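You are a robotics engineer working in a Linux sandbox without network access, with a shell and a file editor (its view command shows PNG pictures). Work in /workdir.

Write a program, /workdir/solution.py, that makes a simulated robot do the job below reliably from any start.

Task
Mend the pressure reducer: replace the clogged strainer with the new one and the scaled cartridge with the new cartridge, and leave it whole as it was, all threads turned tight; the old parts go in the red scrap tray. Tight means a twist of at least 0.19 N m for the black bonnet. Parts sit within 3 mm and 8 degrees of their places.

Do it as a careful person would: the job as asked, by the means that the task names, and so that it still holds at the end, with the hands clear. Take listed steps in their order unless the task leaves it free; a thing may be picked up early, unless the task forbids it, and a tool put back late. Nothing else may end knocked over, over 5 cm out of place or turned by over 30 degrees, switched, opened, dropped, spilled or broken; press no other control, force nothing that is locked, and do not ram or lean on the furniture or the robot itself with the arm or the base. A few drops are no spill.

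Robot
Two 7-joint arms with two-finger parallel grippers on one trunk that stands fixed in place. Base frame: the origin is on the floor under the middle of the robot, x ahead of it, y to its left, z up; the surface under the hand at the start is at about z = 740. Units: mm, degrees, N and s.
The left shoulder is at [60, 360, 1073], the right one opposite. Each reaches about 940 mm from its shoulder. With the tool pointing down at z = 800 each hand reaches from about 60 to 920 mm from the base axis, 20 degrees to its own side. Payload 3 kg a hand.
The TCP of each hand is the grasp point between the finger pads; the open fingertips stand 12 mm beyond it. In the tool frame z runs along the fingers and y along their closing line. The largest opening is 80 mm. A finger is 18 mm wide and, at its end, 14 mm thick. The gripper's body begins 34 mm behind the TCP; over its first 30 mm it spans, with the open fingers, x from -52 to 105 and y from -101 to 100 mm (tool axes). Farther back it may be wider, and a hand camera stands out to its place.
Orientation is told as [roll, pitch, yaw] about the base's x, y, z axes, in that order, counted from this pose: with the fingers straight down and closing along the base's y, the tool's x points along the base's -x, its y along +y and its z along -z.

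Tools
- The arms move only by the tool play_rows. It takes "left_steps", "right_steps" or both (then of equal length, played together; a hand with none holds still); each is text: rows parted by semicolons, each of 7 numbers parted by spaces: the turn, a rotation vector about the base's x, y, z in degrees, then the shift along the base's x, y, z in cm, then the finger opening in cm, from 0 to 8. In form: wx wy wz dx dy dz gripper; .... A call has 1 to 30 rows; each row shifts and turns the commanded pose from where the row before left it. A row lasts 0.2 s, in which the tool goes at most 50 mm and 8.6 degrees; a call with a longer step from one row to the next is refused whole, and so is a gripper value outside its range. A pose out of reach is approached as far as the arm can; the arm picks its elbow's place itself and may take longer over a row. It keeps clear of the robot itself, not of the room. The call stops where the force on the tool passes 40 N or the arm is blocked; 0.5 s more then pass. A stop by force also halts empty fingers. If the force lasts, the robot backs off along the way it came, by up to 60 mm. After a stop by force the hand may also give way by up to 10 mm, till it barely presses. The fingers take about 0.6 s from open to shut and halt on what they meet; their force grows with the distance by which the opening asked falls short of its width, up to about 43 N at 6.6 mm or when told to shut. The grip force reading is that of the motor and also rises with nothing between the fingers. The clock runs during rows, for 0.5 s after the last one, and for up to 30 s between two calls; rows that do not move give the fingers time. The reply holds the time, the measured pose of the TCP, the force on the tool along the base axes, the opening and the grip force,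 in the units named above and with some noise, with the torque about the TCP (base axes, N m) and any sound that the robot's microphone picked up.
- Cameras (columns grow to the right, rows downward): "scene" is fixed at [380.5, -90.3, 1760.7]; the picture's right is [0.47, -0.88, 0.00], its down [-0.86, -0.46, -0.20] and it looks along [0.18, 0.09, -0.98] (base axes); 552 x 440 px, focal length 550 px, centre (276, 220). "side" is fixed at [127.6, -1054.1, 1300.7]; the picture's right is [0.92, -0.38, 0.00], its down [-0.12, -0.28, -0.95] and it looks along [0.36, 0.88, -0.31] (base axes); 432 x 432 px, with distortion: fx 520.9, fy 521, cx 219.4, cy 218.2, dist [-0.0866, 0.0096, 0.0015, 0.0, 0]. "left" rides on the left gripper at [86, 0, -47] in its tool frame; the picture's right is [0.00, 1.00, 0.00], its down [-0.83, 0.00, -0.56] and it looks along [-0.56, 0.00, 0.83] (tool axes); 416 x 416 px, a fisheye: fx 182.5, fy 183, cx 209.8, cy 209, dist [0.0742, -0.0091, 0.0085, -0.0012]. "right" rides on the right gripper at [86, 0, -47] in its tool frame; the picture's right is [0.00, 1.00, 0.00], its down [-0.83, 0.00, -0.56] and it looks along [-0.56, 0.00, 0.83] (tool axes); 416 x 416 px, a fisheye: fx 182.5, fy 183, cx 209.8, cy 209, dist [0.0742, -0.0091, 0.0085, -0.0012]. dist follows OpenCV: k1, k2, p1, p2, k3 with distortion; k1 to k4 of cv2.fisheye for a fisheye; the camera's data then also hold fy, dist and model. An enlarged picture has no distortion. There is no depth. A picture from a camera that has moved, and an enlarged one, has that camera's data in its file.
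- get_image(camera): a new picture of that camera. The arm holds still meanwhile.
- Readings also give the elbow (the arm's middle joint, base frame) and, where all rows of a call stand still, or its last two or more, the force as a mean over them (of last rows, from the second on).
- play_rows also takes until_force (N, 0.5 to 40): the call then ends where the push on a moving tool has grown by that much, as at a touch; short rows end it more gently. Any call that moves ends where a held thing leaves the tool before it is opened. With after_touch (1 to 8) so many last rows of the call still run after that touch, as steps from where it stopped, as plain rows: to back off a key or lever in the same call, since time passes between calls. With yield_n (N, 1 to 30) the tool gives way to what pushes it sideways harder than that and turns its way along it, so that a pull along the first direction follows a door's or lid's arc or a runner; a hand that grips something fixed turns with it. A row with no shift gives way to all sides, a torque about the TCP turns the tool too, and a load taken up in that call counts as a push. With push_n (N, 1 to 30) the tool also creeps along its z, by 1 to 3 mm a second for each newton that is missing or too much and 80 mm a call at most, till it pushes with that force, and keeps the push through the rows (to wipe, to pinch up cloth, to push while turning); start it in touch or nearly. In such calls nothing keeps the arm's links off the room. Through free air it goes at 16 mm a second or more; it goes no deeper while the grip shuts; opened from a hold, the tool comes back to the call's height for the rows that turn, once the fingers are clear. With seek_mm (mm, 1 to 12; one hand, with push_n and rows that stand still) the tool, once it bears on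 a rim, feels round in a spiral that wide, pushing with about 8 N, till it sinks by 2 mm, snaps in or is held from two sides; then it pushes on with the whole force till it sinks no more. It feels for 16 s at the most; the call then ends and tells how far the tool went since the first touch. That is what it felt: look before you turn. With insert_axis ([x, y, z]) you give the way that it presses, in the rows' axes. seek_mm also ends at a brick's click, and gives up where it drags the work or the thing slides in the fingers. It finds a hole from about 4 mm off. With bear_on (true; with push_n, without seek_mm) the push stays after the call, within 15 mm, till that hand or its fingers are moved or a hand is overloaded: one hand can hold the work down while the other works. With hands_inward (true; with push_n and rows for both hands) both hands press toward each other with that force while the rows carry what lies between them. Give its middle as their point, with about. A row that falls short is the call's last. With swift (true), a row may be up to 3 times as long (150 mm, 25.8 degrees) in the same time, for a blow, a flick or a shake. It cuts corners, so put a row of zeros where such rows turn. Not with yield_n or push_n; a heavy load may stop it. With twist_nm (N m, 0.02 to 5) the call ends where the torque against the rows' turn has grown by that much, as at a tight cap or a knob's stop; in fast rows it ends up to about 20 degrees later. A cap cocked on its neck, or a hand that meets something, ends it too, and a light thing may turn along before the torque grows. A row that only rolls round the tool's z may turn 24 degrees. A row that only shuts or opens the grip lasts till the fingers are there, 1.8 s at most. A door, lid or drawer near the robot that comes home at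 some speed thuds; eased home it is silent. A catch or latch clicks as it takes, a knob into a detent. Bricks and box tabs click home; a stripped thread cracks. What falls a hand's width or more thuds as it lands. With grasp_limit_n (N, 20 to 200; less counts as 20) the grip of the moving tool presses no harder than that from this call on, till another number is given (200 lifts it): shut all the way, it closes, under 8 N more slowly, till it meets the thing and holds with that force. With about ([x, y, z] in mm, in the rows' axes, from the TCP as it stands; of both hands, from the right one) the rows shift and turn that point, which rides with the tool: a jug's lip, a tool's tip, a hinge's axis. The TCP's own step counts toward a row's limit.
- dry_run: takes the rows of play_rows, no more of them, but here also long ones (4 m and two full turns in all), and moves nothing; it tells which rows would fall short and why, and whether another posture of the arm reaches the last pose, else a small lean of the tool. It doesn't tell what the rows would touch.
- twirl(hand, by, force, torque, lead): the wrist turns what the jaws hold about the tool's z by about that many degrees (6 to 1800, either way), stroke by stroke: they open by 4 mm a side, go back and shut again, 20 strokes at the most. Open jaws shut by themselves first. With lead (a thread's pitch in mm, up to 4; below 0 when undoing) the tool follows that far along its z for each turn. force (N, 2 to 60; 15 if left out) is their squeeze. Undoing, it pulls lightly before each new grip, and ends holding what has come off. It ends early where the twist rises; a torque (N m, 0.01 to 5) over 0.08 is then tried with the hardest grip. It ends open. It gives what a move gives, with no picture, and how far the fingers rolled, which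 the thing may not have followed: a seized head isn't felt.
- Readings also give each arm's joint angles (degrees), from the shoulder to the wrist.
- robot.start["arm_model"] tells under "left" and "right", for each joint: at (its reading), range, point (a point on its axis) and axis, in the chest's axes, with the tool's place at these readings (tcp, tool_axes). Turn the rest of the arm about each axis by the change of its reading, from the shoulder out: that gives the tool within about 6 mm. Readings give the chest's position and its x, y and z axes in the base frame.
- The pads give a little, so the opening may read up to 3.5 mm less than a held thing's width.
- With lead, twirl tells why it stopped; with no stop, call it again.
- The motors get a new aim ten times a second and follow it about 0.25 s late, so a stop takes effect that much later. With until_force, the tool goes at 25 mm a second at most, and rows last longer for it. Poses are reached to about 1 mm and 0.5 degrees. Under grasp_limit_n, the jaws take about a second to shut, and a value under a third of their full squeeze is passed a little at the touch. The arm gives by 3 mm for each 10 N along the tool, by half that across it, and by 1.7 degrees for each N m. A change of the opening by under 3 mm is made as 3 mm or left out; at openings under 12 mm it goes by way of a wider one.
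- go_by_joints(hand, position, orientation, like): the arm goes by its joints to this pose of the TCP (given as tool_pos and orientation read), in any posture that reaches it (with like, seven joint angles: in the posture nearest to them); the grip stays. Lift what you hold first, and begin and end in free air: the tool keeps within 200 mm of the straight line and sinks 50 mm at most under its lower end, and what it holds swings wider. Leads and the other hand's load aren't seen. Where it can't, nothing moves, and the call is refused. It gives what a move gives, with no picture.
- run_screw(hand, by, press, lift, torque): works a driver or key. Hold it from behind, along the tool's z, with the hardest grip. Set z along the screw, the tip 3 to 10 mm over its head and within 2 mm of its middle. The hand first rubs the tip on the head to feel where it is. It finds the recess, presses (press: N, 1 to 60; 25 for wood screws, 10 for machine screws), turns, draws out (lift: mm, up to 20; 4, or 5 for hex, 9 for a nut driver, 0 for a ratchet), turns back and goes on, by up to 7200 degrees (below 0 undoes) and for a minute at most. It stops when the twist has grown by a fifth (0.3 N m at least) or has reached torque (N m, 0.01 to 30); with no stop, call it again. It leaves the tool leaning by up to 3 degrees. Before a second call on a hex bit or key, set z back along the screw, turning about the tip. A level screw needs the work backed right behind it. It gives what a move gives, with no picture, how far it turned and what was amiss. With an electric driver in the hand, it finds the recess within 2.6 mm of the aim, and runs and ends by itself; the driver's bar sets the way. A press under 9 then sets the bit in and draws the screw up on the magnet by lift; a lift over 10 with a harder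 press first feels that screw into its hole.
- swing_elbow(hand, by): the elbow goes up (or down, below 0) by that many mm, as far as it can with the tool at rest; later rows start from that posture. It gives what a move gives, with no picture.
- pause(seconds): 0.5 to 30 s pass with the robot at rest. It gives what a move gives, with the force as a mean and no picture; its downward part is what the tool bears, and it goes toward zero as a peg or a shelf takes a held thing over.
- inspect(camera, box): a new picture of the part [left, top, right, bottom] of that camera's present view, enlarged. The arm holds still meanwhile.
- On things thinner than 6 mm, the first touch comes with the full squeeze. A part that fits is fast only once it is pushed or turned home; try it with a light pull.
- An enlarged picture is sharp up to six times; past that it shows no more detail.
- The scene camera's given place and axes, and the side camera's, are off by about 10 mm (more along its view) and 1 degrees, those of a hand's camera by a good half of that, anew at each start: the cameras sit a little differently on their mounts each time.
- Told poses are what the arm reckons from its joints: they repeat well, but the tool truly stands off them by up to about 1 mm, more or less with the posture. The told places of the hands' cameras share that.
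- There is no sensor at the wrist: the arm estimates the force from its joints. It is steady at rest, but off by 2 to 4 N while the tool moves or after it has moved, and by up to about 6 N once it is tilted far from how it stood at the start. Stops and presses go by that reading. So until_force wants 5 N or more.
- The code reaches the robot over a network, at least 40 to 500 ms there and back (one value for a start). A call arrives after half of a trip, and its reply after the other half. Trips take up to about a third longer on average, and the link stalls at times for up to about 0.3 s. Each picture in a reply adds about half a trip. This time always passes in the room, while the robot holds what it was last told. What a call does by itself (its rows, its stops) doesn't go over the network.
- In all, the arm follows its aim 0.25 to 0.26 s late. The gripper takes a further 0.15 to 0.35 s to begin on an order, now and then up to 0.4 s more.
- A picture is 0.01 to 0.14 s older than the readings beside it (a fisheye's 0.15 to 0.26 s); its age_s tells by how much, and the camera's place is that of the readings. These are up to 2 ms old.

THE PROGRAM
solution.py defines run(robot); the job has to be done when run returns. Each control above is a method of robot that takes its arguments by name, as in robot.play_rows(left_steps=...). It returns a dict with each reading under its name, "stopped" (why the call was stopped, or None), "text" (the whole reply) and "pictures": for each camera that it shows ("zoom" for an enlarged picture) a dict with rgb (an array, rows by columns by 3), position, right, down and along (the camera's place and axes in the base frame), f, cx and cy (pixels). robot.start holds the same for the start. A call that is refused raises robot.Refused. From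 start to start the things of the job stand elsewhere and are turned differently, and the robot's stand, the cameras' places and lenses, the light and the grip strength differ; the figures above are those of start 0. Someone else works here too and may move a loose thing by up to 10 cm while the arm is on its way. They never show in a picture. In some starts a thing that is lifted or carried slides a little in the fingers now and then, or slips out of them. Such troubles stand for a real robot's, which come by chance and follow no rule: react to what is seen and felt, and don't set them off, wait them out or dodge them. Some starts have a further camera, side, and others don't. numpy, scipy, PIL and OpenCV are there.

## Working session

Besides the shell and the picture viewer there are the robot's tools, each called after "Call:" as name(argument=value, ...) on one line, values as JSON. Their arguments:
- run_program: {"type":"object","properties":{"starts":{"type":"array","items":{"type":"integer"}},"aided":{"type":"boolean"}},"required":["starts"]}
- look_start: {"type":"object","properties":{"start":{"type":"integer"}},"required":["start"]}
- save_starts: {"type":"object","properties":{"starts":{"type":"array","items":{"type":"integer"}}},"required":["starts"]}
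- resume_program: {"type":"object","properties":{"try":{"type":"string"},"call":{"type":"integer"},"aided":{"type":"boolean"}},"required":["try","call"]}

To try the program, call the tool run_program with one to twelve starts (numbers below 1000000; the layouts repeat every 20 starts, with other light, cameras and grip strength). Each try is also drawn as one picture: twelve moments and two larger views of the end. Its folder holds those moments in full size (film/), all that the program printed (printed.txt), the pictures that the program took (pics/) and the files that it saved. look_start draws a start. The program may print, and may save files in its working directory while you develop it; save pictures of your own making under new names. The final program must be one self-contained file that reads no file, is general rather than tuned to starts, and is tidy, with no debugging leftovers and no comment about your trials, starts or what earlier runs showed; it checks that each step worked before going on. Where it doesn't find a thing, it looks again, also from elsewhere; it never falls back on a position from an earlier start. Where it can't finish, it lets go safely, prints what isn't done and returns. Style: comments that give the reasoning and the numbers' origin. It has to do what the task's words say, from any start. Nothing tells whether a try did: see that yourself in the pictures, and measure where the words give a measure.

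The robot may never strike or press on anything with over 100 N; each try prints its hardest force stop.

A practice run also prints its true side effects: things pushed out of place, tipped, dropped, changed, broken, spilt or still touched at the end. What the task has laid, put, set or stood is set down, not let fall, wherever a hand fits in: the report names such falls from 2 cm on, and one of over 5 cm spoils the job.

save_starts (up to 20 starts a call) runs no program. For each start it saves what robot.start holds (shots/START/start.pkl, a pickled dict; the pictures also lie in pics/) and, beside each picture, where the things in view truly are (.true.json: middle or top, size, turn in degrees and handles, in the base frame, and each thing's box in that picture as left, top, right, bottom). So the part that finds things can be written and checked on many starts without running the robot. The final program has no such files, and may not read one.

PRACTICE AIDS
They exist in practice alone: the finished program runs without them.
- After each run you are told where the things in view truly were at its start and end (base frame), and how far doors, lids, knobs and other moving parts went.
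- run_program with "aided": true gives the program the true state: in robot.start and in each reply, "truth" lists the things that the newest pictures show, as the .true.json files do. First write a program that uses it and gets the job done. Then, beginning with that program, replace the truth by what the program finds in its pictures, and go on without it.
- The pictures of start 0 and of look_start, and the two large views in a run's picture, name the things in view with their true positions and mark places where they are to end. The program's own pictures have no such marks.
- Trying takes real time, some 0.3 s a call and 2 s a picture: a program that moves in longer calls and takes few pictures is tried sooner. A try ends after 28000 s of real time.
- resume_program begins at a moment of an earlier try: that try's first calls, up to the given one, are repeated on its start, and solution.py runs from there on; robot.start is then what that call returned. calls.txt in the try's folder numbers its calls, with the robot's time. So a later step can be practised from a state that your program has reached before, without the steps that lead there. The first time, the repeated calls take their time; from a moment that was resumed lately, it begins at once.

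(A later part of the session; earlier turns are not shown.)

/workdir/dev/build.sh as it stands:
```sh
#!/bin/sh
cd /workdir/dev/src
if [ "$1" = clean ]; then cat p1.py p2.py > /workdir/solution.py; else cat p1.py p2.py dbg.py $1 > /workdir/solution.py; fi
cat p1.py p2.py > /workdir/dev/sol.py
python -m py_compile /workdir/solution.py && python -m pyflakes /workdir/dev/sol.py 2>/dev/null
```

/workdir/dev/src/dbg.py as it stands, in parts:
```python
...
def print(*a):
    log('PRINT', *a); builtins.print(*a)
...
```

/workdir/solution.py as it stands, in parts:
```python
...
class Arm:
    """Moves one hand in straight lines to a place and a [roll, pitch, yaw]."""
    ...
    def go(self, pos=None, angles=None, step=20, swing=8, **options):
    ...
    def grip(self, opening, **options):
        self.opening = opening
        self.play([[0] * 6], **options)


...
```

Call:
run_program(starts=[1240,1241,1242,1243,1244,1245,1246,1247,1248,1249], aided=false)

```text
start 1240: the program ran to its end; ended at 774 s after 488 calls; force stops 0; side effects: none; picture: runs/036_start1240/film.png
truly, at the start (base frame, mm): new strainer middle [639.0, -149.0, 759.0], turned -178.0 degrees; new cartridge middle [613.0, 1.0, 769.0], turned 73.0 degrees; black bonnet middle [535.0, -35.0, 857.0], turned -90.0 degrees; scrap top [481.0, 180.0, 744.0], turned -75.0 degrees; blue soldering case middle [745.0, -520.0, 759.0], turned -90.0 degrees; red scrap tray middle [481.0, 180.0, 754.0], turned -75.0 degrees; long cut tube middle [592.0, 260.0, 754.0], turned 0.0 degrees; red-handled ball valve middle [504.0, 349.0, 765.0], turned -84.0 degrees; bright copper tee middle [447.0, 286.0, 749.0], turned 175.0 degrees; long cut tube middle [640.0, 260.0, 754.0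], turned 0.0 degrees
truly, at the end (base frame, mm): new strainer middle [534.0, -34.0, 803.0], turned -177.0 degrees; new cartridge middle [535.0, -34.0, 818.0], turned 73.0 degrees; black bonnet middle [535.0, -35.0, 857.0], turned 91.0 degrees; clogged strainer middle [457.0, 174.0, 763.0], turned -91.0 degrees; scaled cartridge middle [505.0, 187.0, 773.0], turned -90.0 degrees; scrap top [481.0, 180.0, 744.0], turned -75.0 degrees; red scrap tray middle [481.0, 180.0, 754.0], turned -75.0 degrees; bright copper tee middle [447.0, 286.0, 749.0], turned 175.0 degrees; long cut tube middle [592.0, 260.0, 754.0], turned 0.0 degrees; red-handled ball valve middle [504.0, 349.0, 765.0], turned -84.0 degrees; long cut tube middle [640.0, 260.0, 754.0], turned 0.0 degrees; bright end cap middle [452.0, 395.0, 747.0], turned 90.0 degrees; long cut tube middle [688.0, 260.0, 754.0], turned 0.0 degrees; bright end cap middle [444.0, 450.0, 747.0], turned 90.0 degrees; blue-handled ball valve middle [484.0, 562.0, 765.0], turned -98.0 degrees; bright end cap middle [450.0, 505.0, 747.0], turned 90.0 degrees
Trouble: the new strainer may have been moved
Trouble: stopped in row 4 (right hand): the held thing left the tool
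The bonnet bears a twist of 0.42 N m.
Done.

start 1241: the program ran to its end; ended at 774 s after 452 calls; force stops 0; side effects: none; picture: runs/036_start1241/film.png
truly, at the start (base frame, mm): new strainer middle [481.0, -183.0, 759.0], turned 10.0 degrees; new cartridge middle [585.0, -136.0, 769.0], turned -48.0 degrees; black bonnet middle [485.0, -35.0, 857.0], turned -90.0 degrees; scrap top [421.0, 160.0, 744.0], turned -109.0 degrees; long cut tube middle [542.0, 260.0, 754.0], turned 0.0 degrees; long cut tube middle [590.0, 260.0, 754.0], turned 0.0 degrees
truly, at the end (base frame, mm): new strainer middle [485.0, -35.0, 803.0], turned 14.0 degrees; new cartridge middle [484.0, -36.0, 818.0], turned -41.0 degrees; black bonnet middle [485.0, -35.0, 857.0], turned 93.0 degrees; clogged strainer middle [446.0, 153.0, 763.0], turned -90.0 degrees; scaled cartridge middle [399.0, 168.0, 773.0], turned -120.0 degrees; scrap top [421.0, 160.0, 744.0], turned -109.0 degrees; red scrap tray middle [421.0, 160.0, 754.0], turned -109.0 degrees; long cut tube middle [542.0, 260.0, 754.0], turned 0.0 degrees; bright copper tee middle [397.0, 286.0, 749.0], turned 175.0 degrees; long cut tube middle [590.0, 260.0, 754.0], turned 0.0 degrees; red-handled ball valve middle [454.0, 349.0, 765.0], turned -84.0 degrees; long cut tube middle [638.0, 260.0, 754.0], turned 0.0 degrees; bright end cap middle [402.0, 395.0, 747.0], turned 90.0 degrees; blue-handled ball valve middle [434.0, 562.0, 765.0], turned -98.0 degrees; bright end cap middle [400.0, 505.0, 747.0], turned 90.0 degrees; bright end cap middle [394.0, 450.0, 747.0], turned 90.0 degrees
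Trouble: the spring plate may have been moved
The bonnet bears a twist of 0.27 N m.
Done.

start 1242: the program ran to its end; ended at 910 s after 454 calls; force stops 0; side effects: none; picture: runs/036_start1242/film.png
truly, at the start (base frame, mm): new strainer middle [450.0, -10.0, 759.0], turned 8.0 degrees; new cartridge middle [617.0, -148.0, 769.0], turned 52.0 degrees; black bonnet middle [535.0, -35.0, 857.0], turned -90.0 degrees; scrap top [465.0, 152.0, 744.0], turned -99.0 degrees; red-handled ball valve middle [504.0, 349.0, 765.0], turned -84.0 degrees; bright copper tee middle [447.0, 286.0, 749.0], turned 175.0 degrees; red scrap tray middle [465.0, 152.0, 754.0], turned -99.0 degrees; long cut tube middle [592.0, 260.0, 754.0], turned 0.0 degrees
truly, at the end (base frame, mm): new strainer middle [535.0, -35.0, 803.0], turned 8.0 degrees; new cartridge middle [536.0, -34.0, 818.0], turned 53.0 degrees; black bonnet middle [535.0, -35.0, 857.0], turned 94.0 degrees; clogged strainer middle [488.0, 146.0, 763.0], turned -150.0 degrees; scaled cartridge middle [444.0, 155.0, 773.0], turned -90.0 degrees; scrap top [465.0, 152.0, 744.0], turned -99.0 degrees; red scrap tray middle [465.0, 152.0, 754.0], turned -99.0 degrees; bright copper tee middle [447.0, 286.0, 749.0], turned 175.0 degrees; long cut tube middle [592.0, 260.0, 754.0], turned 0.0 degrees; red-handled ball valve middle [504.0, 349.0, 765.0], turned -84.0 degrees; long cut tube middle [640.0, 260.0, 754.0], turned 0.0 degrees; long cut tube middle [688.0, 260.0, 754.0], turned 0.0 degrees; bright end cap middle [452.0, 395.0, 747.0], turned 90.0 degrees; blue-handled ball valve middle [484.0, 562.0, 765.0], turned -98.0 degrees; bright end cap middle [444.0, 450.0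, 747.0], turned 90.0 degrees; bright end cap middle [450.0, 505.0, 747.0], turned 90.0 degrees
The bonnet bears a twist of 0.36 N m.
Done.

start 1243: the program ran to its end; ended at 788 s after 425 calls; force stops 0; side effects: none; picture: runs/036_start1243/film.png
truly, at the start (base frame, mm): new strainer middle [568.0, -181.0, 759.0], turned 88.0 degrees; new cartridge middle [695.0, -132.0, 769.0], turned 8.0 degrees; black bonnet middle [535.0, -35.0, 857.0], turned -90.0 degrees; scrap top [487.0, 174.0, 744.0], turned -54.0 degrees; pressure reducer leaflet middle [854.0, -30.0, 873.0], turned -92.0 degrees; long cut tube middle [592.0, 260.0, 754.0], turned 0.0 degrees; red scrap tray middle [487.0, 174.0, 754.0], turned -54.0 degrees; red-handled ball valve middle [504.0, 349.0, 765.0], turned -84.0 degrees; bright copper tee middle [447.0, 286.0, 749.0], turned 175.0 degrees; long cut tube middle [640.0, 260.0, 754.0], turned 0.0 degrees
truly, at the end (base frame, mm): new strainer middle [535.0, -35.0, 803.0], turned 88.0 degrees; new cartridge middle [536.0, -35.0, 818.0], turned 8.0 degrees; black bonnet middle [535.0, -35.0, 857.0], turned 93.0 degrees; clogged strainer middle [468.0, 159.0, 763.0], turned -165.0 degrees; scaled cartridge middle [504.0, 189.0, 773.0], turned -89.0 degrees; scrap top [487.0, 174.0, 744.0], turned -54.0 degrees; red scrap tray middle [487.0, 174.0, 754.0], turned -54.0 degrees; bright copper tee middle [447.0, 286.0, 749.0], turned 175.0 degrees; long cut tube middle [592.0, 260.0, 754.0], turned 0.0 degrees; red-handled ball valve middle [504.0, 349.0, 765.0], turned -84.0 degrees; long cut tube middle [640.0, 260.0, 754.0], turned 0.0 degrees; bright end cap middle [452.0, 395.0, 747.0], turned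 90.0 degrees; long cut tube middle [688.0, 260.0, 754.0], turned 0.0 degrees; blue-handled ball valve middle [484.0, 562.0, 765.0], turned -98.0 degrees; bright end cap middle [444.0, 450.0, 747.0], turned 90.0 degrees; bright end cap middle [450.0, 505.0, 747.0], turned 90.0 degrees
The bonnet bears a twist of 0.47 N m.
Done.

start 1244: the program ran to its end; ended at 772 s after 442 calls; force stops 0; side effects: none; picture: runs/036_start1244/film.png
truly, at the start (base frame, mm): new strainer middle [457.0, -13.0, 759.0], turned -73.0 degrees; new cartridge middle [439.0, -93.0, 769.0], turned 178.0 degrees; black bonnet middle [535.0, 15.0, 857.0], turned -90.0 degrees; scrap top [667.0, 31.0, 744.0], turned 124.0 degrees; long cut tube middle [592.0, 310.0, 754.0], turned 0.0 degrees; bright copper tee middle [447.0, 336.0, 749.0], turned 175.0 degrees; red-handled ball valve middle [504.0, 399.0, 765.0], turned -84.0 degrees; long cut tube middle [640.0, 310.0, 754.0], turned 0.0 degrees; long cut tube middle [688.0, 310.0, 754.0], turned 0.0 degrees; bright end cap middle [452.0, 445.0, 747.0], turned 90.0 degrees
truly, at the end (base frame, mm): new strainer middle [535.0, 15.0, 803.0], turned -73.0 degrees; new cartridge middle [536.0, 15.0, 818.0], turned 178.0 degrees; black bonnet middle [535.0, 15.0, 857.0], turned 47.0 degrees; clogged strainer middle [646.0, 17.0, 763.0], turned -44.0 degrees; scaled cartridge middle [686.0, 44.0, 773.0], turned -89.0 degrees; scrap top [667.0, 31.0, 744.0], turned 124.0 degrees; red scrap tray middle [667.0, 31.0, 754.0], turned 124.0 degrees; pressure reducer leaflet middle [866.0, 19.0, 873.0], turned -90.0 degrees; bright end cap middle [444.0, 500.0, 747.0], turned 90.0 degrees; bright end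 cap middle [452.0, 445.0, 747.0], turned 90.0 degrees; red-handled ball valve middle [504.0, 399.0, 765.0], turned -84.0 degrees; long cut tube middle [640.0, 310.0, 754.0], turned 0.0 degrees; bright end cap middle [450.0, 555.0, 747.0], turned 90.0 degrees; long cut tube middle [688.0, 310.0, 754.0], turned 0.0 degrees; long cut tube middle [592.0, 310.0, 754.0], turned 0.0 degrees; blue-handled ball valve middle [484.0, 612.0, 765.0], turned -98.0 degrees
The bonnet bears a twist of 0.44 N m.
Done.

start 1245: the program ran to its end; ended at 1050 s after 580 calls; force stops 0; side effects: none; picture: runs/036_start1245/film.png
truly, at the start (base frame, mm): new strainer middle [583.0, -110.0, 759.0], turned 55.0 degrees; new cartridge middle [654.0, -17.0, 769.0], turned 164.0 degrees; black bonnet middle [485.0, -35.0, 857.0], turned -90.0 degrees; scrap top [554.0, 120.0, 744.0], turned -108.0 degrees; red scrap tray middle [554.0, 120.0, 754.0], turned -108.0 degrees; long cut tube middle [590.0, 260.0, 754.0], turned 0.0 degrees; long cut tube middle [542.0, 260.0, 754.0], turned 0.0 degrees; long cut tube middle [638.0, 260.0, 754.0], turned 0.0 degrees; pressure reducer leaflet middle [850.0, -23.0, 873.0], turned -101.0 degrees
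truly, at the end (base frame, mm): new strainer middle [485.0, -34.0, 803.0], turned 57.0 degrees; new cartridge middle [485.0, -34.0, 818.0], turned 176.0 degrees; black bonnet middle [485.0, -35.0, 857.0], turned 32.0 degrees; clogged strainer middle [530.0, 128.0, 763.0], turned -91.0 degrees; scaled cartridge middle [578.0, 112.0, 773.0], turned -39.0 degrees; scrap top [554.0, 120.0, 744.0], turned -108.0 degrees; red scrap tray middle [554.0, 120.0, 754.0], turned -108.0 degrees; long cut tube middle [542.0, 260.0, 754.0], turned 0.0 degrees; long cut tube middle [590.0, 260.0, 754.0], turned 0.0 degrees; long cut tube middle [638.0, 260.0, 754.0], turned 0.0 degrees; bright copper tee middle [397.0, 286.0, 749.0], turned 175.0 degrees; red-handled ball valve middle [454.0, 349.0, 765.0], turned -84.0 degrees; blue-handled ball valve middle [434.0, 562.0, 765.0], turned -98.0 degrees; bright end cap middle [400.0, 505.0, 747.0], turned 90.0 degrees; bright end cap middle [394.0, 450.0, 747.0], turned 90.0 degrees; pressure reducer leaflet middle [850.0, -23.0, 873.0], turned -101.0 degrees
Trouble: stopped in row 3 (right hand): the held thing left the tool
Trouble: stopped in row 6 (right hand): the held thing left the tool
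Trouble: the new cartridge may have been moved
The bonnet bears a twist of 0.31 N m.
Done.

start 1246: the program ran to its end; ended at 725 s after 467 calls; force stops 0; side effects: none; picture: runs/036_start1246/film.png
truly, at the start (base frame, mm): new strainer middle [457.0, -44.0, 759.0], turned 60.0 degrees; new cartridge middle [646.0, -158.0, 769.0], turned -4.0 degrees; black bonnet middle [585.0, 15.0, 857.0], turned -90.0 degrees; scrap top [534.0, 195.0, 744.0], turned -101.0 degrees; red scrap tray middle [534.0, 195.0, 754.0], turned -101.0 degrees; long cut tube middle [642.0, 310.0, 754.0], turned 0.0 degrees; bright copper tee middle [497.0, 336.0, 749.0], turned 175.0 degrees
truly, at the end (base frame, mm): new strainer middle [585.0, 15.0, 803.0], turned 60.0 degrees; new cartridge middle [585.0, 16.0, 818.0], turned -4.0 degrees; black bonnet middle [585.0, 15.0, 857.0], turned 62.0 degrees; clogged strainer middle [558.0, 188.0, 763.0], turned -90.0 degrees; scaled cartridge middle [513.0, 198.0, 773.0], turned -90.0 degrees; scrap top [534.0, 195.0, 744.0], turned -101.0 degrees; red scrap tray middle [534.0, 195.0, 754.0], turned -101.0 degrees; long cut tube middle [642.0, 310.0, 754.0], turned 0.0 degrees; bright copper tee middle [497.0, 336.0, 749.0], turned 175.0 degrees; long cut tube middle [690.0, 310.0, 754.0], turned 0.0 degrees; red-handled ball valve middle [554.0, 399.0, 765.0], turned -84.0 degrees; long cut tube middle [738.0, 310.0, 754.0], turned 0.0 degrees; bright end cap middle [502.0, 445.0, 747.0], turned 90.0 degrees; bright end cap middle [494.0, 500.0, 747.0], turned 90.0 degrees; bright end cap middle [500.0, 555.0, 747.0], turned 90.0 degrees; pressure reducer leaflet middle [863.0, -13.0, 873.0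], turned -89.0 degrees
The bonnet bears a twist of 0.53 N m.
Done.

start 1247: the program ran to its end; ended at 747 s after 425 calls; force stops 0; side effects: none; picture: runs/036_start1247/film.png
truly, at the start (base frame, mm): new strainer middle [438.0, -47.0, 759.0], turned -24.0 degrees; new cartridge middle [447.0, -185.0, 769.0], turned 124.0 degrees; black bonnet middle [535.0, -135.0, 857.0], turned -90.0 degrees; scrap top [691.0, -121.0, 744.0], turned -10.0 degrees; blue soldering case middle [745.0, -620.0, 759.0], turned -90.0 degrees
truly, at the end (base frame, mm): new strainer middle [535.0, -134.0, 803.0], turned -24.0 degrees; new cartridge middle [535.0, -134.0, 818.0], turned 124.0 degrees; black bonnet middle [535.0, -135.0, 857.0], turned 92.0 degrees; clogged strainer middle [687.0, -146.0, 763.0], turned -89.0 degrees; scaled cartridge middle [696.0, -97.0, 773.0], turned -89.0 degrees; scrap top [691.0, -121.0, 744.0], turned -10.0 degrees; red scrap tray middle [691.0, -121.0, 754.0], turned -10.0 degrees; pressure reducer leaflet middle [911.0, -125.0, 873.0], turned -79.0 degrees; blue-handled ball valve middle [484.0, 462.0, 765.0], turned -98.0 degrees; medium cut tube middle [558.0, 522.0, 778.0], turned 90.0 degrees; bright copper tee middle [457.0, 534.0, 749.0], turned -172.0 degrees; bright end cap middle [450.0, 405.0, 747.0], turned 90.0 degrees; long cut tube middle [688.0, 160.0, 754.0], turned 0.0 degrees; long cut tube middle [640.0, 160.0, 754.0], turned 0.0 degrees; bright end cap middle [444.0, 350.0, 747.0], turned 90.0 degrees; long cut tube middle [592.0, 160.0, 754.0], turned 0.0 degrees
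The bonnet bears a twist of 0.49 N m.
Done.

start 1248: the program ran to its end; ended at 879 s after 469 calls; force stops 0; side effects: none; picture: runs/036_start1248/film.png
truly, at the start (base frame, mm): new strainer middle [425.0, -87.0, 759.0], turned -178.0 degrees; new cartridge middle [549.0, -234.0, 769.0], turned 153.0 degrees; black bonnet middle [535.0, -85.0, 857.0], turned -90.0 degrees; scrap top [491.0, 93.0, 744.0], turned -86.0 degrees; long cut tube middle [592.0, 210.0, 754.0], turned 0.0 degrees; red-handled ball valve middle [504.0, 299.0, 765.0], turned -84.0 degrees; long cut tube middle [640.0, 210.0, 754.0], turned 0.0 degrees; long cut tube middle [688.0, 210.0, 754.0], turned 0.0 degrees; bright copper tee middle [447.0, 236.0, 749.0], turned 175.0 degrees; red scrap tray middle [491.0, 93.0, 754.0], turned -86.0 degrees; bright end cap middle [452.0, 345.0, 747.0], turned 90.0 degrees; bright copper elbow middle [517.0, 406.0, 749.0], turned 155.0 degrees; bright end cap middle [444.0, 400.0, 747.0], turned 90.0 degrees; bright end cap middle [450.0, 455.0, 747.0], turned 90.0 degrees
truly, at the end (base frame, mm): new strainer middle [536.0, -85.0, 803.0], turned -177.0 degrees; new cartridge middle [536.0, -85.0, 818.0], turned 153.0 degrees; black bonnet middle [535.0, -85.0, 857.0], turned -72.0 degrees; clogged strainer middle [517.0, 95.0, 763.0], turned -90.0 degrees; scaled cartridge middle [468.0, 93.0, 773.0], turned -90.0 degrees; scrap top [491.0, 93.0, 744.0], turned -86.0 degrees; red scrap tray middle [491.0, 93.0, 754.0], turned -86.0 degrees; long cut tube middle [592.0, 210.0, 754.0], turned 0.0 degrees; bright copper tee middle [447.0, 236.0, 749.0], turned 175.0 degrees; long cut tube middle [640.0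, 210.0, 754.0], turned 0.0 degrees; red-handled ball valve middle [504.0, 299.0, 765.0], turned -84.0 degrees; long cut tube middle [688.0, 210.0, 754.0], turned 0.0 degrees; bright end cap middle [452.0, 345.0, 747.0], turned 90.0 degrees; blue-handled ball valve middle [484.0, 512.0, 765.0], turned -98.0 degrees; pressure reducer leaflet middle [809.0, -82.0, 873.0], turned -107.0 degrees; bright end cap middle [450.0, 455.0, 747.0], turned 90.0 degrees
The bonnet bears a twist of 0.28 N m.
Done.

start 1249: the program ran to its end; ended at 686 s after 432 calls; force stops 0; side effects: none; picture: runs/036_start1249/film.png
truly, at the start (base frame, mm): new strainer middle [586.0, 120.0, 759.0], turned -27.0 degrees; new cartridge middle [369.0, -102.0, 769.0], turned 83.0 degrees; black bonnet middle [485.0, 65.0, 857.0], turned -90.0 degrees; scrap top [483.0, 239.0, 744.0], turned -97.0 degrees; long cut tube middle [542.0, 360.0, 754.0], turned 0.0 degrees; long cut tube middle [590.0, 360.0, 754.0], turned 0.0 degrees; red-handled ball valve middle [454.0, 449.0, 765.0], turned -84.0 degrees; long cut tube middle [638.0, 360.0, 754.0], turned 0.0 degrees; bright copper tee middle [397.0, 386.0, 749.0], turned 175.0 degrees; bright copper elbow middle [468.0, 556.0, 749.0], turned 155.0 degrees; bright end cap middle [402.0, 495.0, 747.0], turned 90.0 degrees; red scrap tray middle [483.0, 239.0, 754.0], turned -97.0 degrees; bright end cap middle [394.0, 550.0, 747.0], turned 90.0 degrees; riser leaflet middle [849.0, 550.0, 873.0], turned -90.0 degrees; bright end cap middle [400.0, 605.0, 747.0], turned 90.0 degrees; pressure reducer leaflet middle [759.0, 45.0, 873.0], turned -95.0 degrees
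truly, at the end (base frame, mm): new strainer middle [486.0, 66.0, 803.0], turned -26.0 degrees; new cartridge middle [485.0, 66.0, 818.0], turned 83.0 degrees; black bonnet middle [485.0, 65.0, 857.0], turned 34.0 degrees; clogged strainer middle [505.0, 234.0, 763.0], turned -90.0 degrees; scaled cartridge middle [458.0, 242.0, 773.0], turned -105.0 degrees; scrap top [483.0, 239.0, 744.0], turned -97.0 degrees; red scrap tray middle [483.0, 239.0, 754.0], turned -97.0 degrees; long cut tube middle [542.0, 360.0, 754.0], turned 0.0 degrees; long cut tube middle [590.0, 360.0, 754.0], turned 0.0 degrees; long cut tube middle [638.0, 360.0, 754.0], turned 0.0 degrees; bright copper tee middle [397.0, 386.0, 749.0], turned 175.0 degrees; red-handled ball valve middle [454.0, 449.0, 765.0], turned -84.0 degrees; pressure reducer leaflet middle [759.0, 45.0, 873.0], turned -95.0 degrees; bright end cap middle [402.0, 495.0, 747.0], turned 90.0 degrees; bright end cap middle [394.0, 550.0, 747.0], turned 90.0 degrees; bright copper elbow middle [468.0, 556.0, 749.0], turned 155.0 degrees
The bonnet bears a twist of 0.38 N m.
Done.
```

```bash
cd /workdir && tail -16 runs/036_start1241/calls.txt | awk '{printf "%s:%s:%s  ", $1,$2,$4}'; cat dev/clean_036.py > solution.py && cat >> solution.py <<'E'


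def run(robot):
    arm = Arm(robot, 'right')
    def bonnet():
        r = robot.get_image(camera='right')
        return [t['yaw'] for t in r['truth'] if t['name'] == 'black bonnet']
    print('at', arm.pos, arm.angles, arm.gap, bonnet())
    def regrip(yaw):
        arm.grip(48.2); arm.go(angles=[0, 0, arm.aim_angles[2]]); arm.go(angles=[0, 0, yaw], swing=22)
    for way in (-1, 1):
        regrip(90 - 6 * way)
        arm.go(angles=[0, 0, 90], swing=3)
        idle = arm.torque[2]
        arm.grip(0, grasp_limit_n=200)
        out = []
        for k in range(1, 13):
            arm.go(angles=[0, 0, 90 + 1.5 * k * way], swing=1.5)
            out.append('%.2f:%s' % (arm.torque[2] - idle, bonnet()))
        print('way', way, ' '.join(out))
E
```

```text
437:750.6:play_rows  438:752.0:play_rows  439:753.9:play_rows  440:754.1:inspect  441:755.7:play_rows  442:757.1:play_rows  443:758.6:play_rows  444:758.8:inspect  445:759.5:dry_run  446:762.1:play_rows  447:765.2:play_rows  448:765.5:inspect  449:767.7:dry_run  450:769.0:play_rows  451:769.3:inspect  452:773.8:play_rows  
```

Call:
resume_program(try="036_start1241", call=440, aided=true)

```text
start 1241: the program ran to its end; ended at 804 s after 59 calls; force stops 0; side effects: pv bonnet is still touched; picture: runs/037_start1241/film.png
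truly, at the start (base frame, mm): new strainer middle [481.0, -183.0, 759.0], turned 10.0 degrees; new cartridge middle [585.0, -136.0, 769.0], turned -48.0 degrees; black bonnet middle [485.0, -35.0, 857.0], turned -90.0 degrees; scrap top [421.0, 160.0, 744.0], turned -109.0 degrees; long cut tube middle [542.0, 260.0, 754.0], turned 0.0 degrees; long cut tube middle [590.0, 260.0, 754.0], turned 0.0 degrees
truly, at the end (base frame, mm): new strainer middle [485.0, -35.0, 803.0], turned 14.0 degrees; new cartridge middle [484.0, -36.0, 818.0], turned -41.0 degrees; black bonnet middle [485.0, -35.0, 857.0], turned 109.0 degrees; clogged strainer middle [446.0, 153.0, 763.0], turned -90.0 degrees; scaled cartridge middle [399.0, 168.0, 773.0], turned -120.0 degrees; scrap top [421.0, 160.0, 744.0], turned -109.0 degrees; red scrap tray middle [421.0, 160.0, 754.0], turned -109.0 degrees; long cut tube middle [542.0, 260.0, 754.0], turned 0.0 degrees; pressure reducer leaflet middle [821.0, -10.0, 873.0], turned -83.0 degrees; long cut tube middle [590.0, 260.0, 754.0], turned 0.0 degrees; long cut tube middle [638.0, 260.0, 754.0], turned 0.0 degrees; bright copper tee middle [397.0, 286.0, 749.0], turned 175.0 degrees; blue-handled ball valve middle [434.0, 562.0, 765.0], turned -98.0 degrees; bright end cap middle [400.0, 505.0, 747.0], turned 90.0 degrees; red-handled ball valve middle [454.0, 349.0, 765.0], turned -84.0 degrees; bright end cap middle [394.0, 450.0, 747.0], turned 90.0 degrees
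at [486.2 -34.9 880.6] [ 0.1  0.2 48.5] 36.1 [93.0]
way -1 0.79:[93.0] 1.03:[93.0] 0.88:[93.0] 0.92:[93.0] 0.82:[93.0] 0.83:[93.0] 0.75:[93.0] 0.75:[93.0] 0.75:[93.0] 0.58:[93.0] 0.56:[93.0] 0.59:[93.0]
way 1 -0.33:[94.0] -0.38:[95.0] -0.51:[96.0] -0.50:[98.0] -0.49:[99.0] -0.40:[101.0] -0.29:[102.0] -0.44:[104.0] -0.40:[105.0] -0.35:[106.0] -0.18:[108.0] -0.11:[109.0]
```

```bash
cd /workdir && dev/build.sh clean; cmp solution.py dev/clean_036.py && cmp solution.py runs/036_start1249/solution.py && echo same
```

```text
same
```

Call:
run_program(starts=[1250,1251,1252,1253,1254,1255,1256,1257,1258,1259], aided=false)

```text
start 1250: the program ran to its end; ended at 646 s after 423 calls; force stops 0; side effects: none; picture: runs/038_start1250/film.png
truly, at the start (base frame, mm): new strainer middle [660.0, -15.0, 759.0], turned 33.0 degrees; new cartridge middle [672.0, 65.0, 769.0], turned -63.0 degrees; black bonnet middle [535.0, 15.0, 857.0], turned -90.0 degrees; scrap top [469.0, 217.0, 744.0], turned -86.0 degrees; long cut tube middle [640.0, 310.0, 754.0], turned 0.0 degrees; long cut tube middle [592.0, 310.0, 754.0], turned 0.0 degrees; long cut tube middle [688.0, 310.0, 754.0], turned 0.0 degrees; red-handled ball valve middle [504.0, 399.0, 765.0], turned -84.0 degrees; red scrap tray middle [469.0, 217.0, 754.0], turned -86.0 degrees; bright copper tee middle [447.0, 336.0, 749.0], turned 175.0 degrees; bright end cap middle [452.0, 445.0, 747.0], turned 90.0 degrees; pressure reducer leaflet middle [870.0, 3.0, 873.0], turned -91.0 degrees
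truly, at the end (base frame, mm): new strainer middle [534.0, 16.0, 803.0], turned 32.0 degrees; new cartridge middle [534.0, 16.0, 818.0], turned -65.0 degrees; black bonnet middle [535.0, 15.0, 857.0], turned 94.0 degrees; clogged strainer middle [494.0, 218.0, 763.0], turned -90.0 degrees; scaled cartridge middle [446.0, 217.0, 773.0], turned -90.0 degrees; scrap top [469.0, 217.0, 744.0], turned -86.0 degrees; red scrap tray middle [469.0, 217.0, 754.0], turned -86.0 degrees; long cut tube middle [592.0, 310.0, 754.0], turned 0.0 degrees; bright copper tee middle [447.0, 336.0, 749.0], turned 175.0 degrees; red-handled ball valve middle [504.0, 399.0, 765.0], turned -84.0 degrees; long cut tube middle [640.0, 310.0, 754.0], turned 0.0 degrees; long cut tube middle [688.0, 310.0, 754.0], turned 0.0 degrees; bright end cap middle [452.0, 445.0, 747.0], turned 90.0 degrees; bright end cap middle [444.0, 500.0, 747.0], turned 90.0 degrees; bright copper elbow middle [517.0, 506.0, 749.0], turned 155.0 degrees; bright end cap middle [450.0, 555.0, 747.0], turned 90.0 degrees
The bonnet bears a twist of 0.33 N m.
Done.

start 1251: the program ran to its end; ended at 719 s after 433 calls; force stops 0; side effects: none; picture: runs/038_start1251/film.png
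truly, at the start (base frame, mm): new strainer middle [693.0, 26.0, 759.0], turned -14.0 degrees; new cartridge middle [679.0, -174.0, 769.0], turned 154.0 degrees; black bonnet middle [535.0, -85.0, 857.0], turned -90.0 degrees; scrap top [481.0, 118.0, 744.0], turned -98.0 degrees; long cut tube middle [592.0, 210.0, 754.0], turned 0.0 degrees; long cut tube middle [640.0, 210.0, 754.0], turned 0.0 degrees; red-handled ball valve middle [504.0, 299.0, 765.0], turned -84.0 degrees; long cut tube middle [688.0, 210.0, 754.0], turned 0.0 degrees; bright copper tee middle [447.0, 236.0, 749.0], turned 175.0 degrees; red scrap tray middle [481.0, 118.0, 754.0], turned -98.0 degrees; bright end cap middle [452.0, 345.0, 747.0], turned 90.0 degrees; bright copper elbow middle [518.0, 406.0, 749.0], turned 155.0 degrees; bright end cap middle [444.0, 400.0, 747.0], turned 90.0 degrees; bright end cap middle [450.0, 455.0, 747.0], turned 90.0 degrees; riser leaflet middle [899.0, 400.0, 873.0], turned -90.0 degrees; blue-handled ball valve middle [484.0, 512.0, 765.0], turned -98.0 degrees
truly, at the end (base frame, mm): new strainer middle [535.0, -85.0, 803.0], turned -13.0 degrees; new cartridge middle [535.0, -85.0, 818.0], turned 153.0 degrees; black bonnet middle [535.0, -85.0, 859.0], turned 4.0 degrees; clogged strainer middle [504.0, 115.0, 763.0], turned -131.0 degrees; scaled cartridge middle [458.0, 123.0, 773.0], turned -90.0 degrees; scrap top [481.0, 118.0, 744.0], turned -98.0 degrees; red scrap tray middle [481.0, 118.0, 754.0], turned -98.0 degrees; long cut tube middle [592.0, 210.0, 754.0], turned 0.0 degrees; bright copper tee middle [447.0, 236.0, 749.0], turned 175.0 degrees; long cut tube middle [640.0, 210.0, 754.0], turned 0.0 degrees; red-handled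 ball valve middle [504.0, 299.0, 765.0], turned -84.0 degrees; long cut tube middle [688.0, 210.0, 754.0], turned 0.0 degrees; bright end cap middle [452.0, 345.0, 747.0], turned 90.0 degrees; blue-handled ball valve middle [484.0, 512.0, 765.0], turned -98.0 degrees; bright end cap middle [450.0, 455.0, 747.0], turned 90.0 degrees; bright copper elbow middle [518.0, 406.0, 749.0], turned 155.0 degrees
The bonnet bears a twist of 0.26 N m.
Done.

start 1252: the program ran to its end; ended at 749 s after 489 calls; force stops 0; side effects: none; picture: runs/038_start1252/film.png
truly, at the start (base frame, mm): new strainer middle [717.0, -67.0, 759.0], turned 91.0 degrees; new cartridge middle [469.0, -162.0, 769.0], turned -175.0 degrees; black bonnet middle [535.0, -85.0, 857.0], turned -90.0 degrees; scrap top [507.0, 86.0, 744.0], turned -77.0 degrees; long cut tube middle [640.0, 210.0, 754.0], turned 0.0 degrees; long cut tube middle [592.0, 210.0, 754.0], turned 0.0 degrees; long cut tube middle [688.0, 210.0, 754.0], turned 0.0 degrees; red scrap tray middle [507.0, 86.0, 754.0], turned -77.0 degrees; red-handled ball valve middle [504.0, 299.0, 765.0], turned -84.0 degrees; bright copper tee middle [447.0, 236.0, 749.0], turned 175.0 degrees
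truly, at the end (base frame, mm): new strainer middle [535.0, -85.0, 803.0], turned 92.0 degrees; new cartridge middle [535.0, -85.0, 818.0], turned -175.0 degrees; black bonnet middle [535.0, -85.0, 857.0], turned 94.0 degrees; clogged strainer middle [484.0, 81.0, 763.0], turned -134.0 degrees; scaled cartridge middle [530.0, 91.0, 773.0], turned -90.0 degrees; scrap top [507.0, 86.0, 744.0], turned -77.0 degrees; red scrap tray middle [507.0, 86.0, 754.0], turned -77.0 degrees; bright copper tee middle [447.0, 236.0, 749.0], turned 175.0 degrees; long cut tube middle [592.0, 210.0, 754.0], turned 0.0 degrees; long cut tube middle [640.0, 210.0, 754.0], turned 0.0 degrees; red-handled ball valve middle [504.0, 299.0, 765.0], turned -84.0 degrees; long cut tube middle [688.0, 210.0, 754.0], turned 0.0 degrees; bright end cap middle [452.0, 345.0, 747.0], turned 90.0 degrees; blue-handled ball valve middle [484.0, 512.0, 765.0], turned -98.0 degrees; bright end cap middle [450.0, 455.0, 747.0], turned 90.0 degrees; bright end cap middle [444.0, 400.0, 747.0], turned 90.0 degrees
Trouble: the slip ring may have been moved
Trouble: stopped in row 9 (right hand): the held thing left the tool
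The bonnet bears a twist of 0.43 N m.
Done.

start 1253: the program ran to its end; ended at 719 s after 477 calls; force stops 0; side effects: none; picture: runs/038_start1253/film.png
truly, at the start (base frame, mm): new strainer middle [442.0, -42.0, 759.0], turned -111.0 degrees; new cartridge middle [616.0, 20.0, 769.0], turned 67.0 degrees; black bonnet middle [535.0, -85.0, 857.0], turned -90.0 degrees; scrap top [473.0, 123.0, 744.0], turned -71.0 degrees; long cut tube middle [592.0, 210.0, 754.0], turned 0.0 degrees; long cut tube middle [640.0, 210.0, 754.0], turned 0.0 degrees; red-handled ball valve middle [504.0, 299.0, 765.0], turned -84.0 degrees; red scrap tray middle [473.0, 123.0, 754.0], turned -71.0 degrees; long cut tube middle [688.0, 210.0, 754.0], turned 0.0 degrees; bright copper tee middle [447.0, 236.0, 749.0], turned 175.0 degrees; bright end cap middle [452.0, 345.0, 747.0], turned 90.0 degrees
truly, at the end (base frame, mm): new strainer middle [535.0, -85.0, 803.0], turned -111.0 degrees; new cartridge middle [536.0, -85.0, 818.0], turned 67.0 degrees; black bonnet middle [535.0, -85.0, 857.0], turned 91.0 degrees; clogged strainer middle [449.0, 116.0, 763.0], turned -90.0 degrees; scaled cartridge middle [495.0, 134.0, 773.0], turned -90.0 degrees; scrap top [473.0, 123.0, 744.0], turned -71.0 degrees; red scrap tray middle [473.0, 123.0, 754.0], turned -71.0 degrees; bright copper tee middle [447.0, 236.0, 749.0], turned 175.0 degrees; long cut tube middle [592.0, 210.0, 754.0], turned 0.0 degrees; red-handled ball valve middle [504.0, 299.0, 765.0], turned -84.0 degrees; long cut tube middle [640.0, 210.0, 754.0], turned 0.0 degrees; bright end cap middle [452.0, 345.0, 747.0], turned 90.0 degrees; long cut tube middle [688.0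, 210.0, 754.0], turned 0.0 degrees; blue-handled ball valve middle [484.0, 512.0, 765.0], turned -98.0 degrees; bright end cap middle [450.0, 455.0, 747.0], turned 90.0 degrees; bright end cap middle [444.0, 400.0, 747.0], turned 90.0 degrees
The bonnet bears a twist of 0.56 N m.
Done.

start 1254: the program ran to its end; ended at 688 s after 438 calls; force stops 0; side effects: none; picture: runs/038_start1254/film.png
truly, at the start (base frame, mm): new strainer middle [595.0, -87.0, 759.0], turned -55.0 degrees; new cartridge middle [465.0, -176.0, 769.0], turned -95.0 degrees; black bonnet middle [485.0, -35.0, 857.0], turned -90.0 degrees; scrap top [438.0, 158.0, 744.0], turned -116.0 degrees; long cut tube middle [590.0, 260.0, 754.0], turned 0.0 degrees; long cut tube middle [542.0, 260.0, 754.0], turned 0.0 degrees; long cut tube middle [638.0, 260.0, 754.0], turned 0.0 degrees; red-handled ball valve middle [454.0, 349.0, 765.0], turned -84.0 degrees
truly, at the end (base frame, mm): new strainer middle [485.0, -35.0, 803.0], turned -55.0 degrees; new cartridge middle [486.0, -35.0, 818.0], turned -95.0 degrees; black bonnet middle [485.0, -35.0, 857.0], turned 93.0 degrees; clogged strainer middle [459.0, 147.0, 763.0], turned -105.0 degrees; scaled cartridge middle [416.0, 170.0, 773.0], turned -90.0 degrees; scrap top [438.0, 158.0, 744.0], turned -116.0 degrees; red scrap tray middle [438.0, 158.0, 754.0], turned -116.0 degrees; long cut tube middle [542.0, 260.0, 754.0], turned 0.0 degrees; bright copper tee middle [397.0, 286.0, 749.0], turned 175.0 degrees; long cut tube middle [590.0, 260.0, 754.0], turned 0.0 degrees; red-handled ball valve middle [454.0, 349.0, 765.0], turned -84.0 degrees; long cut tube middle [638.0, 260.0, 754.0],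 turned 0.0 degrees; bright end cap middle [402.0, 395.0, 747.0], turned 90.0 degrees; blue-handled ball valve middle [434.0, 562.0, 765.0], turned -98.0 degrees; bright end cap middle [400.0, 505.0, 747.0], turned 90.0 degrees; bright end cap middle [394.0, 450.0, 747.0], turned 90.0 degrees
The bonnet bears a twist of 0.42 N m.
Done.

start 1255: the program ran to its end; ended at 659 s after 430 calls; force stops 1, the hardest at 40 N; side effects: none; picture: runs/038_start1255/film.png
truly, at the start (base frame, mm): new strainer middle [602.0, -153.0, 759.0], turned 46.0 degrees; new cartridge middle [686.0, 37.0, 769.0], turned -31.0 degrees; black bonnet middle [535.0, 15.0, 857.0], turned -90.0 degrees; scrap top [479.0, 192.0, 744.0], turned -57.0 degrees; long cut tube middle [592.0, 310.0, 754.0], turned 0.0 degrees; long cut tube middle [640.0, 310.0, 754.0], turned 0.0 degrees; red scrap tray middle [479.0, 192.0, 754.0], turned -57.0 degrees; long cut tube middle [688.0, 310.0, 754.0], turned 0.0 degrees; red-handled ball valve middle [504.0, 399.0, 765.0], turned -84.0 degrees; bright copper tee middle [447.0, 336.0, 749.0], turned 175.0 degrees; bright end cap middle [452.0, 445.0, 747.0], turned 90.0 degrees
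truly, at the end (base frame, mm): new strainer middle [535.0, 15.0, 803.0], turned 46.0 degrees; new cartridge middle [535.0, 15.0, 818.0], turned -31.0 degrees; black bonnet middle [535.0, 15.0, 857.0], turned 94.0 degrees; clogged strainer middle [457.0, 179.0, 763.0], turned -91.0 degrees; scaled cartridge middle [498.0, 206.0, 773.0], turned -90.0 degrees; scrap top [479.0, 192.0, 744.0], turned -57.0 degrees; red scrap tray middle [479.0, 192.0, 754.0], turned -57.0 degrees; bright copper tee middle [447.0, 336.0, 749.0], turned 175.0 degrees; long cut tube middle [592.0, 310.0, 754.0], turned 0.0 degrees; red-handled ball valve middle [504.0, 399.0, 765.0], turned -84.0 degrees; long cut tube middle [640.0, 310.0, 754.0], turned 0.0 degrees; long cut tube middle [688.0, 310.0, 754.0], turned 0.0 degrees; bright end cap middle [452.0, 445.0, 747.0], turned 90.0 degrees; bright end cap middle [444.0, 500.0, 747.0], turned 90.0 degrees; bright end cap middle [450.0, 555.0, 747.0], turned 90.0 degrees; blue-handled ball valve middle [484.0, 612.0, 765.0], turned -98.0 degrees
Trouble: stopped in row 26 (right hand): the force on the tool passed its limit at 40 N (the readings are from after the stop)
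The bonnet bears a twist of 0.46 N m.
Done.

start 1256: the program ran to its end; ended at 806 s after 466 calls; force stops 0; side effects: none; picture: runs/038_start1256/film.png
truly, at the start (base frame, mm): new strainer middle [455.0, -261.0, 759.0], turned 88.0 degrees; new cartridge middle [636.0, -231.0, 769.0], turned -148.0 degrees; black bonnet middle [535.0, -135.0, 857.0], turned -90.0 degrees; scrap top [487.0, 54.0, 744.0], turned -62.0 degrees; long cut tube middle [592.0, 160.0, 754.0], turned 0.0 degrees; long cut tube middle [640.0, 160.0, 754.0], turned 0.0 degrees; red scrap tray middle [487.0, 54.0, 754.0], turned -62.0 degrees; red-handled ball valve middle [504.0, 249.0, 765.0], turned -84.0 degrees; bright copper tee middle [447.0, 186.0, 749.0], turned 175.0 degrees; long cut tube middle [688.0, 160.0, 754.0], turned 0.0 degrees; bright end cap middle [452.0, 295.0, 747.0], turned 90.0 degrees; bright copper elbow middle [517.0, 356.0, 749.0], turned 155.0 degrees; bright end cap middle [444.0, 350.0, 747.0], turned 90.0 degrees; pressure reducer leaflet middle [836.0, -93.0, 873.0], turned -88.0 degrees
truly, at the end (base frame, mm): new strainer middle [535.0, -135.0, 803.0], turned 89.0 degrees; new cartridge middle [535.0, -135.0, 818.0], turned -148.0 degrees; black bonnet middle [535.0, -135.0, 857.0], turned 46.0 degrees; clogged strainer middle [468.0, 41.0, 763.0], turned -179.0 degrees; scaled cartridge middle [508.0, 66.0, 773.0], turned -90.0 degrees; scrap top [487.0, 54.0, 744.0], turned -62.0 degrees; red scrap tray middle [487.0, 54.0, 754.0], turned -62.0 degrees; bright copper tee middle [447.0, 186.0, 749.0], turned 175.0 degrees; long cut tube middle [592.0, 160.0, 754.0], turned 0.0 degrees; red-handled ball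 valve middle [504.0, 249.0, 765.0], turned -84.0 degrees; long cut tube middle [640.0, 160.0, 754.0], turned 0.0 degrees; long cut tube middle [688.0, 160.0, 754.0], turned 0.0 degrees; bright end cap middle [452.0, 295.0, 747.0], turned 90.0 degrees; blue-handled ball valve middle [484.0, 462.0, 765.0], turned -98.0 degrees; medium cut tube middle [558.0, 522.0, 778.0], turned 90.0 degrees; bright copper tee middle [457.0, 534.0, 749.0], turned -172.0 degrees
Trouble: stopped in row 4 (right hand): the held thing left the tool
Trouble: stopped in row 4 (right hand): the held thing left the tool
The bonnet bears a twist of 0.36 N m.
Done.

start 1257: the program ran to its end; ended at 746 s after 436 calls; force stops 0; side effects: none; picture: runs/038_start1257/film.png
truly, at the start (base frame, mm): new strainer middle [472.0, 4.0, 759.0], turned 91.0 degrees; new cartridge middle [718.0, -144.0, 769.0], turned -159.0 degrees; black bonnet middle [535.0, -35.0, 857.0], turned -90.0 degrees; scrap top [475.0, 160.0, 744.0], turned -97.0 degrees; red-handled ball valve middle [504.0, 349.0, 765.0], turned -84.0 degrees; long cut tube middle [592.0, 260.0, 754.0], turned 0.0 degrees; bright copper tee middle [447.0, 286.0, 749.0], turned 175.0 degrees; red scrap tray middle [475.0, 160.0, 754.0], turned -97.0 degrees; long cut tube middle [640.0, 260.0, 754.0], turned 0.0 degrees; long cut tube middle [688.0, 260.0, 754.0], turned 0.0 degrees
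truly, at the end (base frame, mm): new strainer middle [535.0, -35.0, 803.0], turned 91.0 degrees; new cartridge middle [535.0, -35.0, 818.0], turned -159.0 degrees; black bonnet middle [535.0, -35.0, 857.0], turned 91.0 degrees; clogged strainer middle [499.0, 157.0, 763.0], turned -165.0 degrees; scaled cartridge middle [454.0, 164.0, 773.0], turned -90.0 degrees; scrap top [475.0, 160.0, 744.0], turned -97.0 degrees; red scrap tray middle [475.0, 160.0, 754.0], turned -97.0 degrees; long cut tube middle [592.0, 260.0, 754.0], turned 0.0 degrees; bright copper tee middle [447.0, 286.0, 749.0], turned 175.0 degrees; long cut tube middle [640.0, 260.0, 754.0], turned 0.0 degrees; red-handled ball valve middle [504.0, 349.0, 765.0], turned -84.0 degrees; long cut tube middle [688.0, 260.0, 754.0], turned 0.0 degrees; bright end cap middle [452.0, 395.0, 747.0], turned 90.0 degrees; blue-handled ball valve middle [484.0, 562.0, 765.0], turned -98.0 degrees; bright end cap middle [444.0, 450.0, 747.0], turned 90.0 degrees; bright end cap middle [450.0, 505.0, 747.0], turned 90.0 degrees
The bonnet bears a twist of 0.41 N m.
Done.

start 1258: the program ran to its end; ended at 697 s after 431 calls; force stops 0; side effects: none; picture: runs/038_start1258/film.png
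truly, at the start (base frame, mm): new strainer middle [431.0, -142.0, 759.0], turned 62.0 degrees; new cartridge middle [391.0, 61.0, 769.0], turned 160.0 degrees; black bonnet middle [485.0, 15.0, 857.0], turned -90.0 degrees; scrap top [471.0, 189.0, 744.0], turned -78.0 degrees; long cut tube middle [542.0, 310.0, 754.0], turned 0.0 degrees; long cut tube middle [590.0, 310.0, 754.0], turned 0.0 degrees; long cut tube middle [638.0, 310.0, 754.0], turned 0.0 degrees; red-handled ball valve middle [454.0, 399.0, 765.0], turned -84.0 degrees
truly, at the end (base frame, mm): new strainer middle [485.0, 15.0, 803.0], turned 61.0 degrees; new cartridge middle [485.0, 16.0, 818.0], turned 160.0 degrees; black bonnet middle [485.0, 15.0, 857.0], turned 92.0 degrees; clogged strainer middle [446.0, 184.0, 763.0], turned -90.0 degrees; scaled cartridge middle [496.0, 193.0, 773.0], turned -90.0 degrees; scrap top [471.0, 189.0, 744.0], turned -78.0 degrees; red scrap tray middle [471.0, 189.0, 754.0], turned -78.0 degrees; long cut tube middle [542.0, 310.0, 754.0], turned 0.0 degrees; bright copper tee middle [397.0, 336.0, 749.0], turned 175.0 degrees; long cut tube middle [590.0, 310.0, 754.0], turned 0.0 degrees; red-handled ball valve middle [454.0, 399.0, 765.0], turned -84.0 degrees; long cut tube middle [638.0, 310.0, 754.0], turned 0.0 degrees; bright end cap middle [402.0, 445.0, 747.0], turned 90.0 degrees; bright end cap middle [394.0, 500.0, 747.0], turned 90.0 degrees; bright end cap middle [400.0, 555.0, 747.0], turned 90.0 degrees; bright copper elbow middle [467.0, 506.0, 749.0], turned 155.0 degrees
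The bonnet bears a twist of 0.49 N m.
Done.

start 1259: the program ran to its end; ended at 791 s after 471 calls; force stops 0; side effects: none; picture: runs/038_start1259/film.png
truly, at the start (base frame, mm): new strainer middle [572.0, -194.0, 759.0], turned 148.0 degrees; new cartridge middle [401.0, -122.0, 769.0], turned 122.0 degrees; black bonnet middle [485.0, -85.0, 857.0], turned -90.0 degrees; scrap top [479.0, 94.0, 744.0], turned -87.0 degrees; long cut tube middle [542.0, 210.0, 754.0], turned 0.0 degrees; long cut tube middle [590.0, 210.0, 754.0], turned 0.0 degrees; long cut tube middle [638.0, 210.0, 754.0], turned 0.0 degrees; red scrap tray middle [479.0, 94.0, 754.0], turned -87.0 degrees; red-handled ball valve middle [454.0, 299.0, 765.0], turned -84.0 degrees; pressure reducer leaflet middle [792.0, -103.0, 873.0], turned -86.0 degrees; bright copper tee middle [397.0, 236.0, 749.0], turned 175.0 degrees; blue soldering case middle [695.0, -570.0, 759.0], turned -90.0 degrees; bright end cap middle [402.0, 345.0, 747.0], turned 90.0 degrees
truly, at the end (base frame, mm): new strainer middle [486.0, -85.0, 803.0], turned 148.0 degrees; new cartridge middle [486.0, -85.0, 818.0], turned 122.0 degrees; black bonnet middle [485.0, -85.0, 857.0], turned 91.0 degrees; clogged strainer middle [456.0, 91.0, 763.0], turned -105.0 degrees; scaled cartridge middle [505.0, 96.0, 773.0], turned -90.0 degrees; scrap top [479.0, 94.0, 744.0], turned -87.0 degrees; red scrap tray middle [479.0, 94.0, 754.0], turned -87.0 degrees; long cut tube middle [542.0, 210.0, 754.0], turned 0.0 degrees; bright copper tee middle [397.0, 236.0, 749.0], turned 175.0 degrees; long cut tube middle [590.0, 210.0, 754.0], turned 0.0 degrees; red-handled ball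 valve middle [454.0, 299.0, 765.0], turned -84.0 degrees; long cut tube middle [638.0, 210.0, 754.0], turned 0.0 degrees; blue-handled ball valve middle [434.0, 512.0, 765.0], turned -98.0 degrees; bright end cap middle [402.0, 345.0, 747.0], turned 90.0 degrees; medium cut tube middle [508.0, 572.0, 778.0], turned 90.0 degrees; bright end cap middle [400.0, 455.0, 747.0], turned 90.0 degrees
The bonnet bears a twist of 0.43 N m.
Done.
```

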